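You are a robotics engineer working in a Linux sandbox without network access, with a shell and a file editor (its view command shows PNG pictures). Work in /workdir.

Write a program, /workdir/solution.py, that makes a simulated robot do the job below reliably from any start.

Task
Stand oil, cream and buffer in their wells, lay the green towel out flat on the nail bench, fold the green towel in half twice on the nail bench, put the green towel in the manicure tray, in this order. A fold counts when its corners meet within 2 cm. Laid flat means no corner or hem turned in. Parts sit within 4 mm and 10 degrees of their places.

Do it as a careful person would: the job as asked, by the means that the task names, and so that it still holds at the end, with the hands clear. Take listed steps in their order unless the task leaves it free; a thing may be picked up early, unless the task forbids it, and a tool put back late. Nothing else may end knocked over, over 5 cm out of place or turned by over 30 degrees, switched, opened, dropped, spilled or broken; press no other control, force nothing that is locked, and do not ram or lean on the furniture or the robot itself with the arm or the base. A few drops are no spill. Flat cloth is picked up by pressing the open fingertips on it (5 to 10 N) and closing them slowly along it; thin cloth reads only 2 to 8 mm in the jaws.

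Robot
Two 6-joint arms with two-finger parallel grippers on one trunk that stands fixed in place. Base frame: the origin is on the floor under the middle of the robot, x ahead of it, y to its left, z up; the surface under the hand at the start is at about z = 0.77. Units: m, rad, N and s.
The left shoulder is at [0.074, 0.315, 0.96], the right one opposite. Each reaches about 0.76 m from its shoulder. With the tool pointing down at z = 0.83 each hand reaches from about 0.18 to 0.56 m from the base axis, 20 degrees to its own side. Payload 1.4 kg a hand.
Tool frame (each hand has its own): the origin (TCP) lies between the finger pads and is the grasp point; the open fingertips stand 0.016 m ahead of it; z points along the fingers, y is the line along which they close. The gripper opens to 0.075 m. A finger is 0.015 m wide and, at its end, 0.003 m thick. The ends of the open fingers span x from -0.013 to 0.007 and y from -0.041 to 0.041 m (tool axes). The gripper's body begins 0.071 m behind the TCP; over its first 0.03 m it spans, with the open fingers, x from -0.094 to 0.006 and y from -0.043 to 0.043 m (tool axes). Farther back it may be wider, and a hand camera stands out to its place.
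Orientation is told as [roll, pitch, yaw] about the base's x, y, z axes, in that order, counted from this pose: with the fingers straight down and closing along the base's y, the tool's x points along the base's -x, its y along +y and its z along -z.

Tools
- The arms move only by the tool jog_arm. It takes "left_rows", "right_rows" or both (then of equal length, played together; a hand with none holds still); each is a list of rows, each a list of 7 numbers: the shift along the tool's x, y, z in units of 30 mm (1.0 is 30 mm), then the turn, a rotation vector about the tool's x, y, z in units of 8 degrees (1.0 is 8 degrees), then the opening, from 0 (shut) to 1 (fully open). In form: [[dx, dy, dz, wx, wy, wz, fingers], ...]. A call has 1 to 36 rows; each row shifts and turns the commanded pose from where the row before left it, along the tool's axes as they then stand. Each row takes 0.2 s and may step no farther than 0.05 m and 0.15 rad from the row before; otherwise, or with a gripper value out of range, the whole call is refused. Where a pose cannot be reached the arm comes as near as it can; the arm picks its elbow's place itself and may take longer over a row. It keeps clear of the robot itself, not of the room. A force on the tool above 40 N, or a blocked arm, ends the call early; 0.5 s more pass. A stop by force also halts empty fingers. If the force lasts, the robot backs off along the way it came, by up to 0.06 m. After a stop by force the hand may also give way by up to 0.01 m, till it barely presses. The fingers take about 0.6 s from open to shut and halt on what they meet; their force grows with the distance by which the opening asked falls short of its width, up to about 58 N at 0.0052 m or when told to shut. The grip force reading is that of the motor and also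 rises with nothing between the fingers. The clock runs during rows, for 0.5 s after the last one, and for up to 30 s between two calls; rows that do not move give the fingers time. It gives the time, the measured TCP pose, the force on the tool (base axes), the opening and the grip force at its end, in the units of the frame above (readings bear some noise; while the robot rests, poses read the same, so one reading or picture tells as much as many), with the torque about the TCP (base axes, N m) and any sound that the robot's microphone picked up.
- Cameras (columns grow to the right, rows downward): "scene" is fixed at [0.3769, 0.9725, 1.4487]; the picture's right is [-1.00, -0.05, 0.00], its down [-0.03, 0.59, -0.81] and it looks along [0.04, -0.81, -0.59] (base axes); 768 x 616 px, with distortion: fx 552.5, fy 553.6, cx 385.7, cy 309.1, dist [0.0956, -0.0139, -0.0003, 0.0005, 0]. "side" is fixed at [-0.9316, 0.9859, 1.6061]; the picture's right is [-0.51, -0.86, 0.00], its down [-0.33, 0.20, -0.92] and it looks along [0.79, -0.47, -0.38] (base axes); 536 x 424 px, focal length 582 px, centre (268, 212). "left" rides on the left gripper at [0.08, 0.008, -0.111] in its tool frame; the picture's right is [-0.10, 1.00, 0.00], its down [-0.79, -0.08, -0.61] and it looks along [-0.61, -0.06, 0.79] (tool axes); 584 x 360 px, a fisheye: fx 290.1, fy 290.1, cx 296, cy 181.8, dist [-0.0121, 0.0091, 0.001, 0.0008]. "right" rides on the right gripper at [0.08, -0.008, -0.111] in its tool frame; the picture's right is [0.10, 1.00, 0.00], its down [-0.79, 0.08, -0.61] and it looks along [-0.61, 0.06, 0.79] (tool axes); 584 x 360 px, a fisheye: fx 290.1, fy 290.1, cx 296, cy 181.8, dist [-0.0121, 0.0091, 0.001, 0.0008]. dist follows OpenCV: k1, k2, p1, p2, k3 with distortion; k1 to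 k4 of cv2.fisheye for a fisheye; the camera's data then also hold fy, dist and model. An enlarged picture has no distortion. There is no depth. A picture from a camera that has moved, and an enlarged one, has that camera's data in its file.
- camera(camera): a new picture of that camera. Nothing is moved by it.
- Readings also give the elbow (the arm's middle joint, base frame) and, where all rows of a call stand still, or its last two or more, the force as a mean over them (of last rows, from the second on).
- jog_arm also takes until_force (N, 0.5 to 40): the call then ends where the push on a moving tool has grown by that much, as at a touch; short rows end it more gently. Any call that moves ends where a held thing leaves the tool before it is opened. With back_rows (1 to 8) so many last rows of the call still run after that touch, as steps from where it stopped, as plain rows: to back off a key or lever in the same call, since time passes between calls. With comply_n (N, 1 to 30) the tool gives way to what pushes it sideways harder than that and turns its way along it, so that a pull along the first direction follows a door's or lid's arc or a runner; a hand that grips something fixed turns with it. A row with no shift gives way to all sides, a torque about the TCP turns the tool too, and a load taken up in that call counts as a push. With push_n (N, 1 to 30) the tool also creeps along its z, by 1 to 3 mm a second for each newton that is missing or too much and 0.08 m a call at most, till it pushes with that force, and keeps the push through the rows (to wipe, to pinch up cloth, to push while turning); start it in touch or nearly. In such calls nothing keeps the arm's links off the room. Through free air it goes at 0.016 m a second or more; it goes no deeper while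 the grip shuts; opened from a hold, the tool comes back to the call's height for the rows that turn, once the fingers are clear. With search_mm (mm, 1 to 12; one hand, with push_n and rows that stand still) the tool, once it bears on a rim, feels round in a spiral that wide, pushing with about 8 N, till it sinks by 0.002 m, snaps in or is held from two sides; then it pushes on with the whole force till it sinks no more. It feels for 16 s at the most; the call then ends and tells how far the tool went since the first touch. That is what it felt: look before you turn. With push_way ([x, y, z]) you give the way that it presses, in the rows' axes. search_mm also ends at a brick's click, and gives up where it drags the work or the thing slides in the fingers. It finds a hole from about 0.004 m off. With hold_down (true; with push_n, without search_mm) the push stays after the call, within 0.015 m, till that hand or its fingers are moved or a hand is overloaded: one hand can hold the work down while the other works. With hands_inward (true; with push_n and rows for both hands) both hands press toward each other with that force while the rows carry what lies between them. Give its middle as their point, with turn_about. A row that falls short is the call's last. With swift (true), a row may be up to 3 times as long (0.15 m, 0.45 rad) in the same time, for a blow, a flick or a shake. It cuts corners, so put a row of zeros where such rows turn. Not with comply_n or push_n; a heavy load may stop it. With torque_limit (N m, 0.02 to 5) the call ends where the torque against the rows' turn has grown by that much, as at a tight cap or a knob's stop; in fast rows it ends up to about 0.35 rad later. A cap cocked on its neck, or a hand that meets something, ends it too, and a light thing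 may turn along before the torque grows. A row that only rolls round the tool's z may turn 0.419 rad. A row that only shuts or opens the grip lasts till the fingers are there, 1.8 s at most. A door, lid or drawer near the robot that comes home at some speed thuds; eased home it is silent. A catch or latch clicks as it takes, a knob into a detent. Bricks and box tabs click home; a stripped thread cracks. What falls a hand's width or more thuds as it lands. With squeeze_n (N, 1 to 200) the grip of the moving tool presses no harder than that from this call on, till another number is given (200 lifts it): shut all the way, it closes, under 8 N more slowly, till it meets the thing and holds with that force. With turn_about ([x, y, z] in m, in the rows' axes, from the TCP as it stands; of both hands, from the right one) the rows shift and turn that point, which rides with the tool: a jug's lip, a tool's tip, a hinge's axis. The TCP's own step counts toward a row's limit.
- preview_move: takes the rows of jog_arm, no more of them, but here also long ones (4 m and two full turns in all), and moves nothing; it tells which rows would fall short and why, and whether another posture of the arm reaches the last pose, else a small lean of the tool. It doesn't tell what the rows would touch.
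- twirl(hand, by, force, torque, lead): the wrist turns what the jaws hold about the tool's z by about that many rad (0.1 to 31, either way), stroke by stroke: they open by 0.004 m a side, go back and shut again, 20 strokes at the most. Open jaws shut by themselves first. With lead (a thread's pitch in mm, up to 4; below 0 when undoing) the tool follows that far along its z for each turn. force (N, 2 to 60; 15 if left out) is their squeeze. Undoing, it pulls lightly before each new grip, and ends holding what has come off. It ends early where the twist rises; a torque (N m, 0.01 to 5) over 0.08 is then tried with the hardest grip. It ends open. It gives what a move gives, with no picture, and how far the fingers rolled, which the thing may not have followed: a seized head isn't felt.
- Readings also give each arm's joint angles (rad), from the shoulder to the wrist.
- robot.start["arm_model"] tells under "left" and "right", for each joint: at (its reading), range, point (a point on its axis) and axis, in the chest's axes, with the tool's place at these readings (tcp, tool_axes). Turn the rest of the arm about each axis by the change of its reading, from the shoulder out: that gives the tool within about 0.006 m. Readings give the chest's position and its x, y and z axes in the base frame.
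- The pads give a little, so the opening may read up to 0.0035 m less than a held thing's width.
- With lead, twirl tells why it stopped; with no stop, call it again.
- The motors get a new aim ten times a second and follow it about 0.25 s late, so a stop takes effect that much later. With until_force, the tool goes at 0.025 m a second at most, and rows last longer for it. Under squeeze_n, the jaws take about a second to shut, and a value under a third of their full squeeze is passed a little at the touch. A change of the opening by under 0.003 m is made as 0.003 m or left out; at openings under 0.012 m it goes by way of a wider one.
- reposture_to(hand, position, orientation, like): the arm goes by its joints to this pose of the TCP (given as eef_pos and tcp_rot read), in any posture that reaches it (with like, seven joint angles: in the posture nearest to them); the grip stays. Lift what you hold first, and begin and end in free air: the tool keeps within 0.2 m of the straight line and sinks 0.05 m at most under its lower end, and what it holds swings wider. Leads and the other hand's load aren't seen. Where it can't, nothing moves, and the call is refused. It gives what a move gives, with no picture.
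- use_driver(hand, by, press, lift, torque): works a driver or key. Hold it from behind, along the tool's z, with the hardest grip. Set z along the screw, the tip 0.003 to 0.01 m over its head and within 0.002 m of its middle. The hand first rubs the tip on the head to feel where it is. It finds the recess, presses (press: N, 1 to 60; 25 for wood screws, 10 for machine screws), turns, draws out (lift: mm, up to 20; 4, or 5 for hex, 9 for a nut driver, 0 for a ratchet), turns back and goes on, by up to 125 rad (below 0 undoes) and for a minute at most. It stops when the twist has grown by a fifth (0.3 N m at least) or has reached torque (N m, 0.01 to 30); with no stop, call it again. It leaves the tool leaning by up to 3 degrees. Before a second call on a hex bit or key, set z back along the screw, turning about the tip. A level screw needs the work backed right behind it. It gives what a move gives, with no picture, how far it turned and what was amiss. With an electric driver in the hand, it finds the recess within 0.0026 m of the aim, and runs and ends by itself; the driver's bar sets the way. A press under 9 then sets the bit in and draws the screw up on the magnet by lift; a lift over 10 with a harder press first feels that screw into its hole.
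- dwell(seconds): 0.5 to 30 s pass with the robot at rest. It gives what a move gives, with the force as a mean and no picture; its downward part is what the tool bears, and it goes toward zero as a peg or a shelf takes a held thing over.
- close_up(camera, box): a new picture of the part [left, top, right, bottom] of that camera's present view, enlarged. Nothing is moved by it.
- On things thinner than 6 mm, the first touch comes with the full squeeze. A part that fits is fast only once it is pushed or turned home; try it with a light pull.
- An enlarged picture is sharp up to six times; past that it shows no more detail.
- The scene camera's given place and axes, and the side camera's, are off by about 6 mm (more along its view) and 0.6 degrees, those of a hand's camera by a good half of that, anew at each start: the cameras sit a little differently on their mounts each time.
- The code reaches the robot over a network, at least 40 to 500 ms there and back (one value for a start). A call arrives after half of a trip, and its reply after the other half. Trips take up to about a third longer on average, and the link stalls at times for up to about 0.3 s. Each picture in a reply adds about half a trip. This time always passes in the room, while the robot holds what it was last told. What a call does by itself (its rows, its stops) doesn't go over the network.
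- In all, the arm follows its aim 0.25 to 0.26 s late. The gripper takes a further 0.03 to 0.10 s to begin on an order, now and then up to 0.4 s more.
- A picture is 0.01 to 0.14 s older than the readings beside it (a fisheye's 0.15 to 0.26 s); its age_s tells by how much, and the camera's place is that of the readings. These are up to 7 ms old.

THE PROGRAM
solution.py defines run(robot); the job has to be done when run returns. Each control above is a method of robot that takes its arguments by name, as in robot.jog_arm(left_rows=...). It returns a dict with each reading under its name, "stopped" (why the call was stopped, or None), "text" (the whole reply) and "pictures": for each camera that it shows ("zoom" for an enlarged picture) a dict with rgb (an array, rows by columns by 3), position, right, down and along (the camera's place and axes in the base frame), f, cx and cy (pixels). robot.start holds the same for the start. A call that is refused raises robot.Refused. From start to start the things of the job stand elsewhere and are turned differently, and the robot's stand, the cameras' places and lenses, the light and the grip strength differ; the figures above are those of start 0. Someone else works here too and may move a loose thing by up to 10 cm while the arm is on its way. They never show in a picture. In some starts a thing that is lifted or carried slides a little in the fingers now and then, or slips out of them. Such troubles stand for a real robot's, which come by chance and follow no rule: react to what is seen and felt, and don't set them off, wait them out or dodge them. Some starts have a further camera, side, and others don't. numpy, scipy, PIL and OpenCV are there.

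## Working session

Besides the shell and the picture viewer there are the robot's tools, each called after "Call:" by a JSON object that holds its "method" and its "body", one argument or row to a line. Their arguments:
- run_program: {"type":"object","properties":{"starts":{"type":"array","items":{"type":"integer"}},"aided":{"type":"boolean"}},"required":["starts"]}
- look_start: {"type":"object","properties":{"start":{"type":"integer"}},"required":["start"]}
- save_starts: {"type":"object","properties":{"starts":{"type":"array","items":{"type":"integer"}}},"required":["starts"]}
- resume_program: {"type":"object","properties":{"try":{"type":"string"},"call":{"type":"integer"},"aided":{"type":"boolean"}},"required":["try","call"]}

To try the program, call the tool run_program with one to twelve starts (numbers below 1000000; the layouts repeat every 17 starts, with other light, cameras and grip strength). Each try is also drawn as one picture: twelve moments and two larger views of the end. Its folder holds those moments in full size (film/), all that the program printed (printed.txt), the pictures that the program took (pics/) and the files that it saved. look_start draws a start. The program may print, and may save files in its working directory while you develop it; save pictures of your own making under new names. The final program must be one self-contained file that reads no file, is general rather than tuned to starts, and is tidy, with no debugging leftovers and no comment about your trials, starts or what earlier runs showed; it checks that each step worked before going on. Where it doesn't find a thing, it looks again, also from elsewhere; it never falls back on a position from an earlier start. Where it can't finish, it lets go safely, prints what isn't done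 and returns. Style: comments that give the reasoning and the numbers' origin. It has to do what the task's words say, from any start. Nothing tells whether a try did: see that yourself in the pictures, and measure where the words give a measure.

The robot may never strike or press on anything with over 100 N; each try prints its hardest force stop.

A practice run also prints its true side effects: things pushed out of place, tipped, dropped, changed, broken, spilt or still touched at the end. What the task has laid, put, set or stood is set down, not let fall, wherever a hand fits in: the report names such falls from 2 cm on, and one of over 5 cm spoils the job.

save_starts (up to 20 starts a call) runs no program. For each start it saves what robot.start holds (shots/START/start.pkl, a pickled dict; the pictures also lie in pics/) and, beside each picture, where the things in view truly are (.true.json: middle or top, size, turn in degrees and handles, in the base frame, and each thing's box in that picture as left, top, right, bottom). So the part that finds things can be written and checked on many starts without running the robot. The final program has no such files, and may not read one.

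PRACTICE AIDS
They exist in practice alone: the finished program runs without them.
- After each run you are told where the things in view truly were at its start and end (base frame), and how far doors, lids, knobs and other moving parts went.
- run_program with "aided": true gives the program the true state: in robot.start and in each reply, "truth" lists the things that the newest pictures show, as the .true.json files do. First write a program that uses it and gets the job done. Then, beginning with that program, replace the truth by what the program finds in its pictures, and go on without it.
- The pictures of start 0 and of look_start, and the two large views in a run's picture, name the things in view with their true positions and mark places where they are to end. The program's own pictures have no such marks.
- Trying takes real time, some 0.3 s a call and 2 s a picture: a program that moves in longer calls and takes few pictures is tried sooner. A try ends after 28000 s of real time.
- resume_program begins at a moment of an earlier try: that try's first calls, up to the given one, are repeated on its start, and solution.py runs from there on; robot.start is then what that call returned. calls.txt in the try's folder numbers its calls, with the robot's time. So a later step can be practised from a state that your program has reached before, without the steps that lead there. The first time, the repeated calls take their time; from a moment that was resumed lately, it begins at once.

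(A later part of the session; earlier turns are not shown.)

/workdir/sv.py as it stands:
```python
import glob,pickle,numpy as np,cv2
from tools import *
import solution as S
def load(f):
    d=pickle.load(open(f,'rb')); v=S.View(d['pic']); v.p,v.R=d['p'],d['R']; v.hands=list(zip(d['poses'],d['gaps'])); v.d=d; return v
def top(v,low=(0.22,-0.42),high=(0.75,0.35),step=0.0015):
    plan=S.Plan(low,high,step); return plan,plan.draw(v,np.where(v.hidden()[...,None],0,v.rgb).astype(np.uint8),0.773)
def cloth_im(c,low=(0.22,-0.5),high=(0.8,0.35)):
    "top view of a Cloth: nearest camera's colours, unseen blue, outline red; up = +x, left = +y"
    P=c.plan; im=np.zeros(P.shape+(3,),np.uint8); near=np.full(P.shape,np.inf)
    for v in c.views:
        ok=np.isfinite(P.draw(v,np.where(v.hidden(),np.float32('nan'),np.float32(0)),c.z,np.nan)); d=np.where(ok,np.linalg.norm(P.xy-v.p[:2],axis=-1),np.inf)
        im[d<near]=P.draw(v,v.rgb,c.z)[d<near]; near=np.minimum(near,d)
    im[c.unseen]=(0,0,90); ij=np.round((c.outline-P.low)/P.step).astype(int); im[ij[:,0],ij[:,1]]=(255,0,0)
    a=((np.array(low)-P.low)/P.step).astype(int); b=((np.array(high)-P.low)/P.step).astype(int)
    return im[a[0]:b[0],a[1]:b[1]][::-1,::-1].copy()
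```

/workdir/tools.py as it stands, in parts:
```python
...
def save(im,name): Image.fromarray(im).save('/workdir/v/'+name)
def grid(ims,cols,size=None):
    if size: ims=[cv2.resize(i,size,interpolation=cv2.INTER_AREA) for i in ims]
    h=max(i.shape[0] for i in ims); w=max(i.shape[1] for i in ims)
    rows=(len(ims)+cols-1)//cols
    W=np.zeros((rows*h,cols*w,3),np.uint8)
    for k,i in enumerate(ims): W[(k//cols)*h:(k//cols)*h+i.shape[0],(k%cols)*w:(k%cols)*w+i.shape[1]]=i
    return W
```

View /workdir/v/a.png

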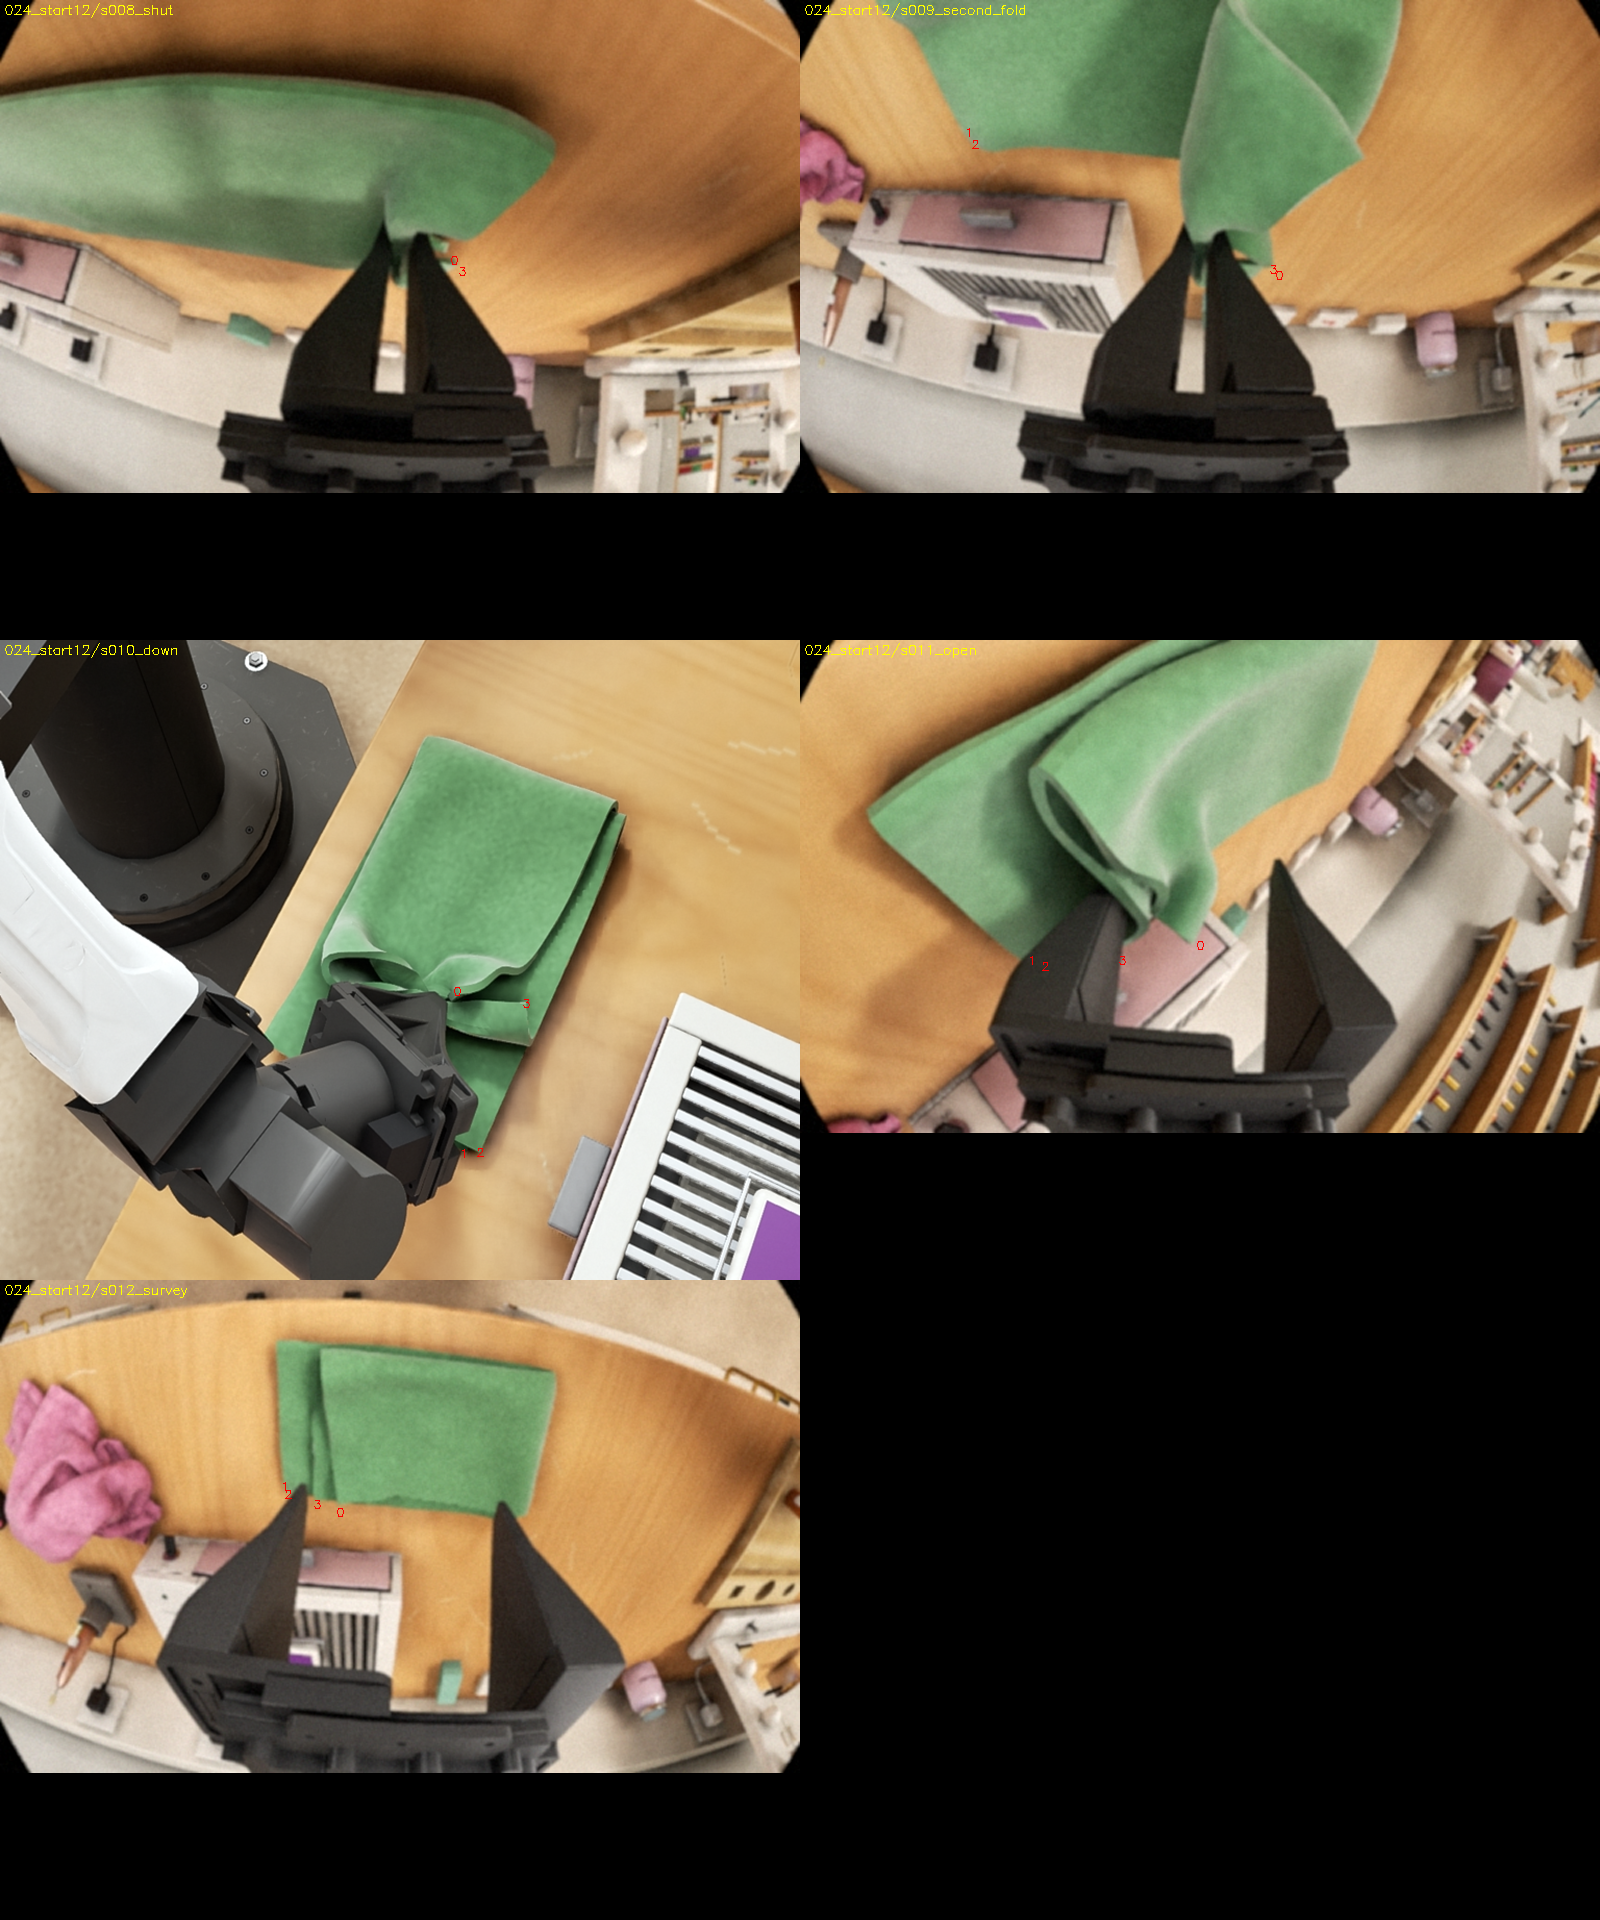

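```bash
cd /workdir && python3 - <<'E'
from sv import *
ims=[]
for f,box in (('s012_survey',(180,30,330,190)),('s011_open',(140,60,340,260)),('s010_down',None),('s008_shut',(230,110,400,230))):
    v=load('runs/024_start12/%s.pkl'%f); im=v.rgb
    if box is None:
        h,w=im.shape[:2]; box=(int(w*.35),int(h*.35*0.9),int(w*.72),int(w*.58)); print(im.shape)
    im=im[box[1]:box[3],box[0]:box[2]]; z=800/im.shape[1]; im=cv2.resize(im,None,fx=z,fy=z,interpolation=cv2.INTER_CUBIC); ims.append(np.clip(im*1.25,0,255).astype(np.uint8)[:800])
save(grid(ims,2),'a.png')
E
```

```text
(614, 768, 3)
```

View /workdir/v/a.png

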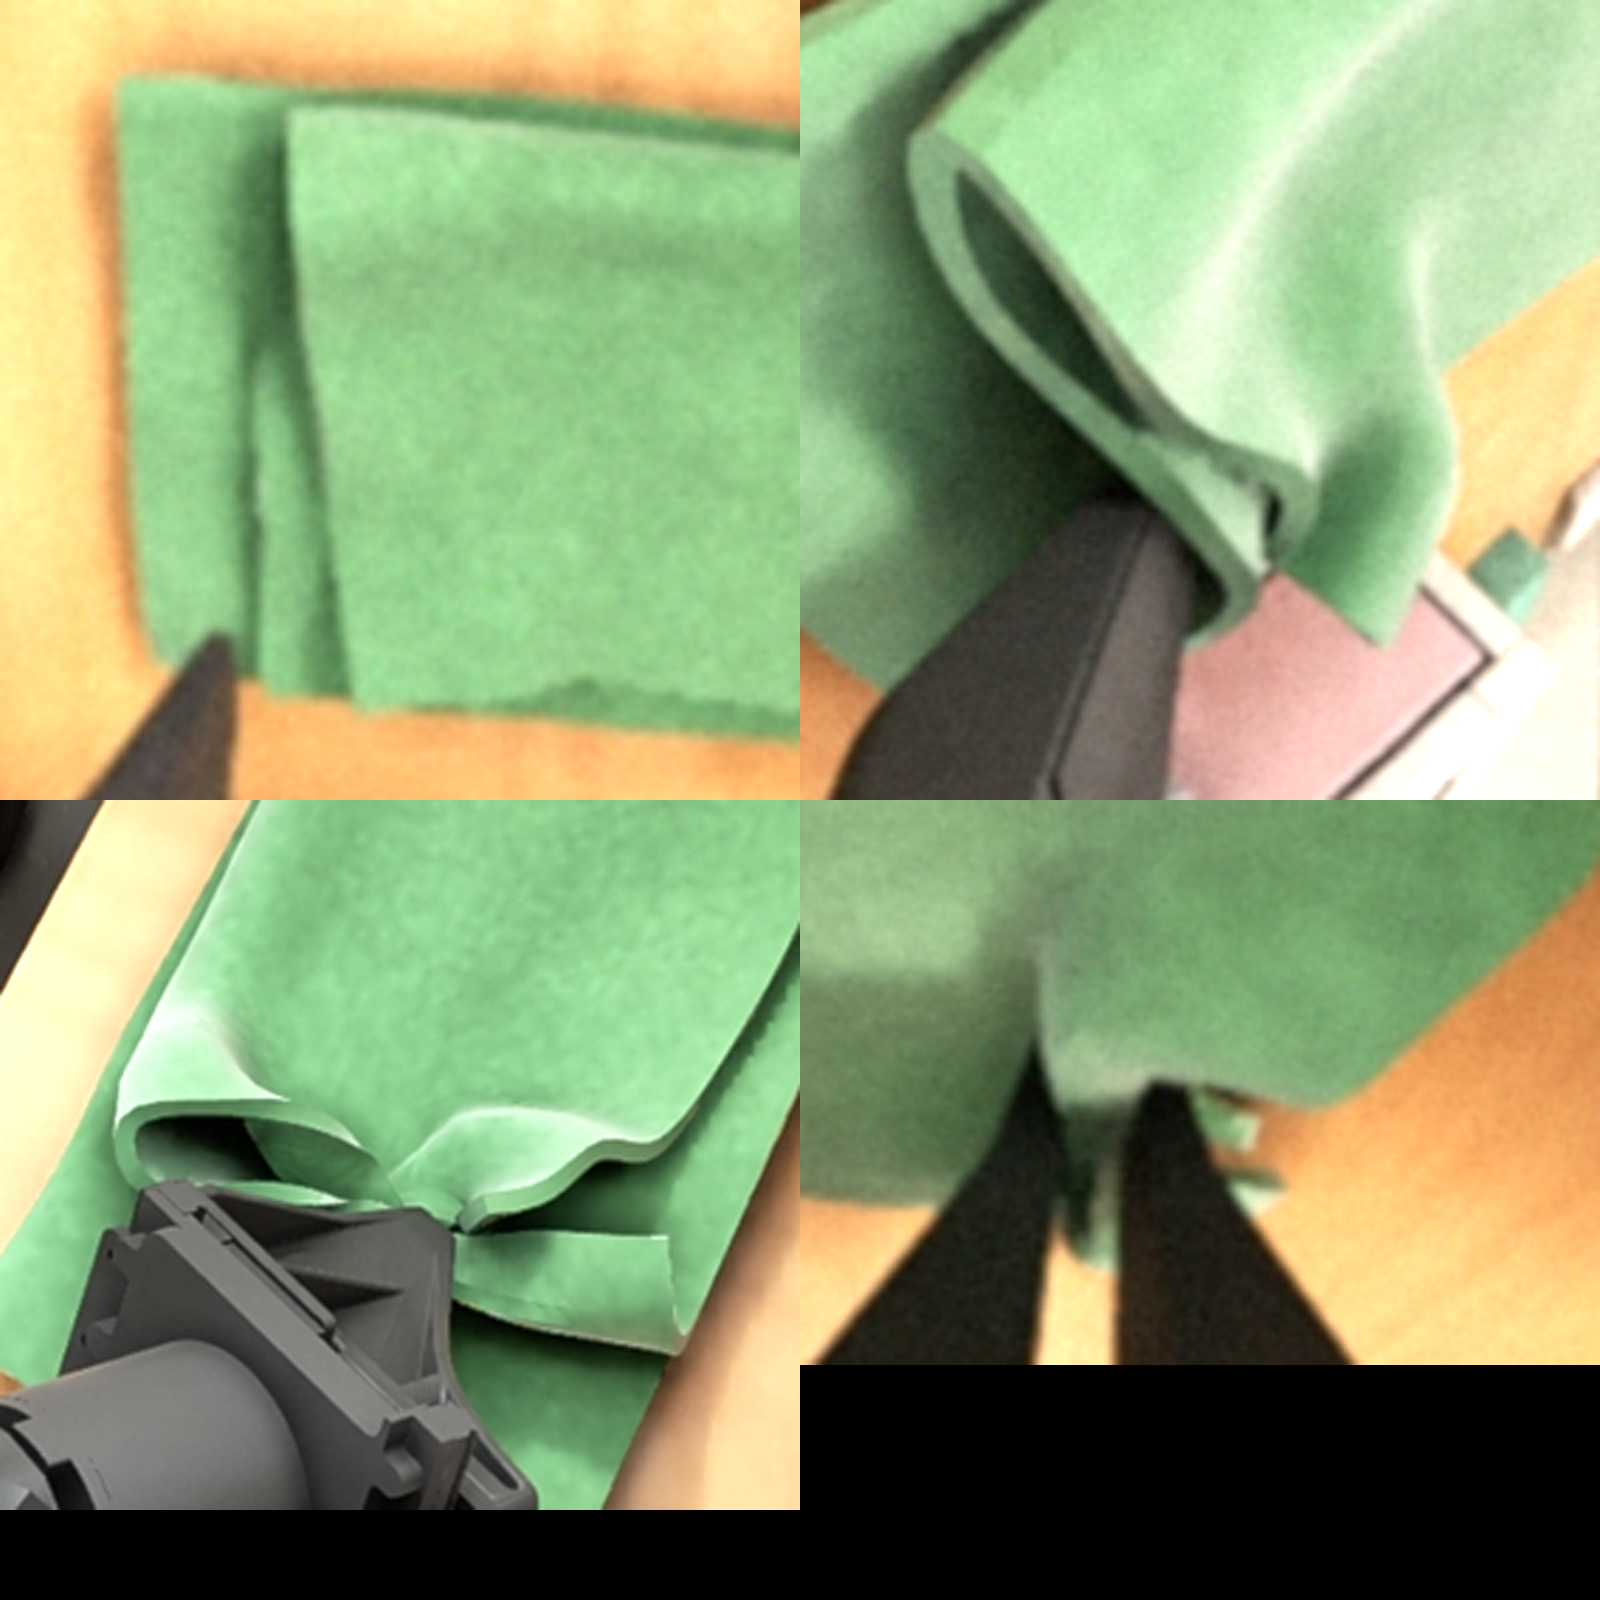

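```bash
cd /workdir; ls; wc -l src/*
```

```text
__pycache__
an1.py
an2.py
an3.py
an4.py
an5.py
an6.py
big.py
build.sh
cache
cyc.py
fake.py
fit1.pkl
lg.py
pics
runs
rv.py
sh2.py
shots
showsn.py
solution.py
src
start0
sv.py
t_items.py
t_loc.py
t_oil.py
t_reach.py
t_reach2.py
t_s2.py
t_shape.py
t_sight.py
t_tray.py
tools.py
tv.py
v
    77 src/a_head.py
   225 src/b_arm.py
   186 src/c_rig.py
   115 src/d_view.py
   169 src/e_tray.py
   114 src/f_cal.py
    37 src/g_bench.py
   296 src/g_items.py
    82 src/h_cloth.py
   217 src/i_pinch.py
   174 src/j_spread.py
   133 src/k_fold.py
    20 src/x_arm.py
   116 src/x_dev.py
    39 src/x_exp.py
    47 src/x_f1.py
    19 src/x_fr.py
    52 src/x_lib.py
     0 src/x_none.py
    12 src/x_p1.py
     9 src/x_run.py
    77 src/x_vis.py
  2216 total
```

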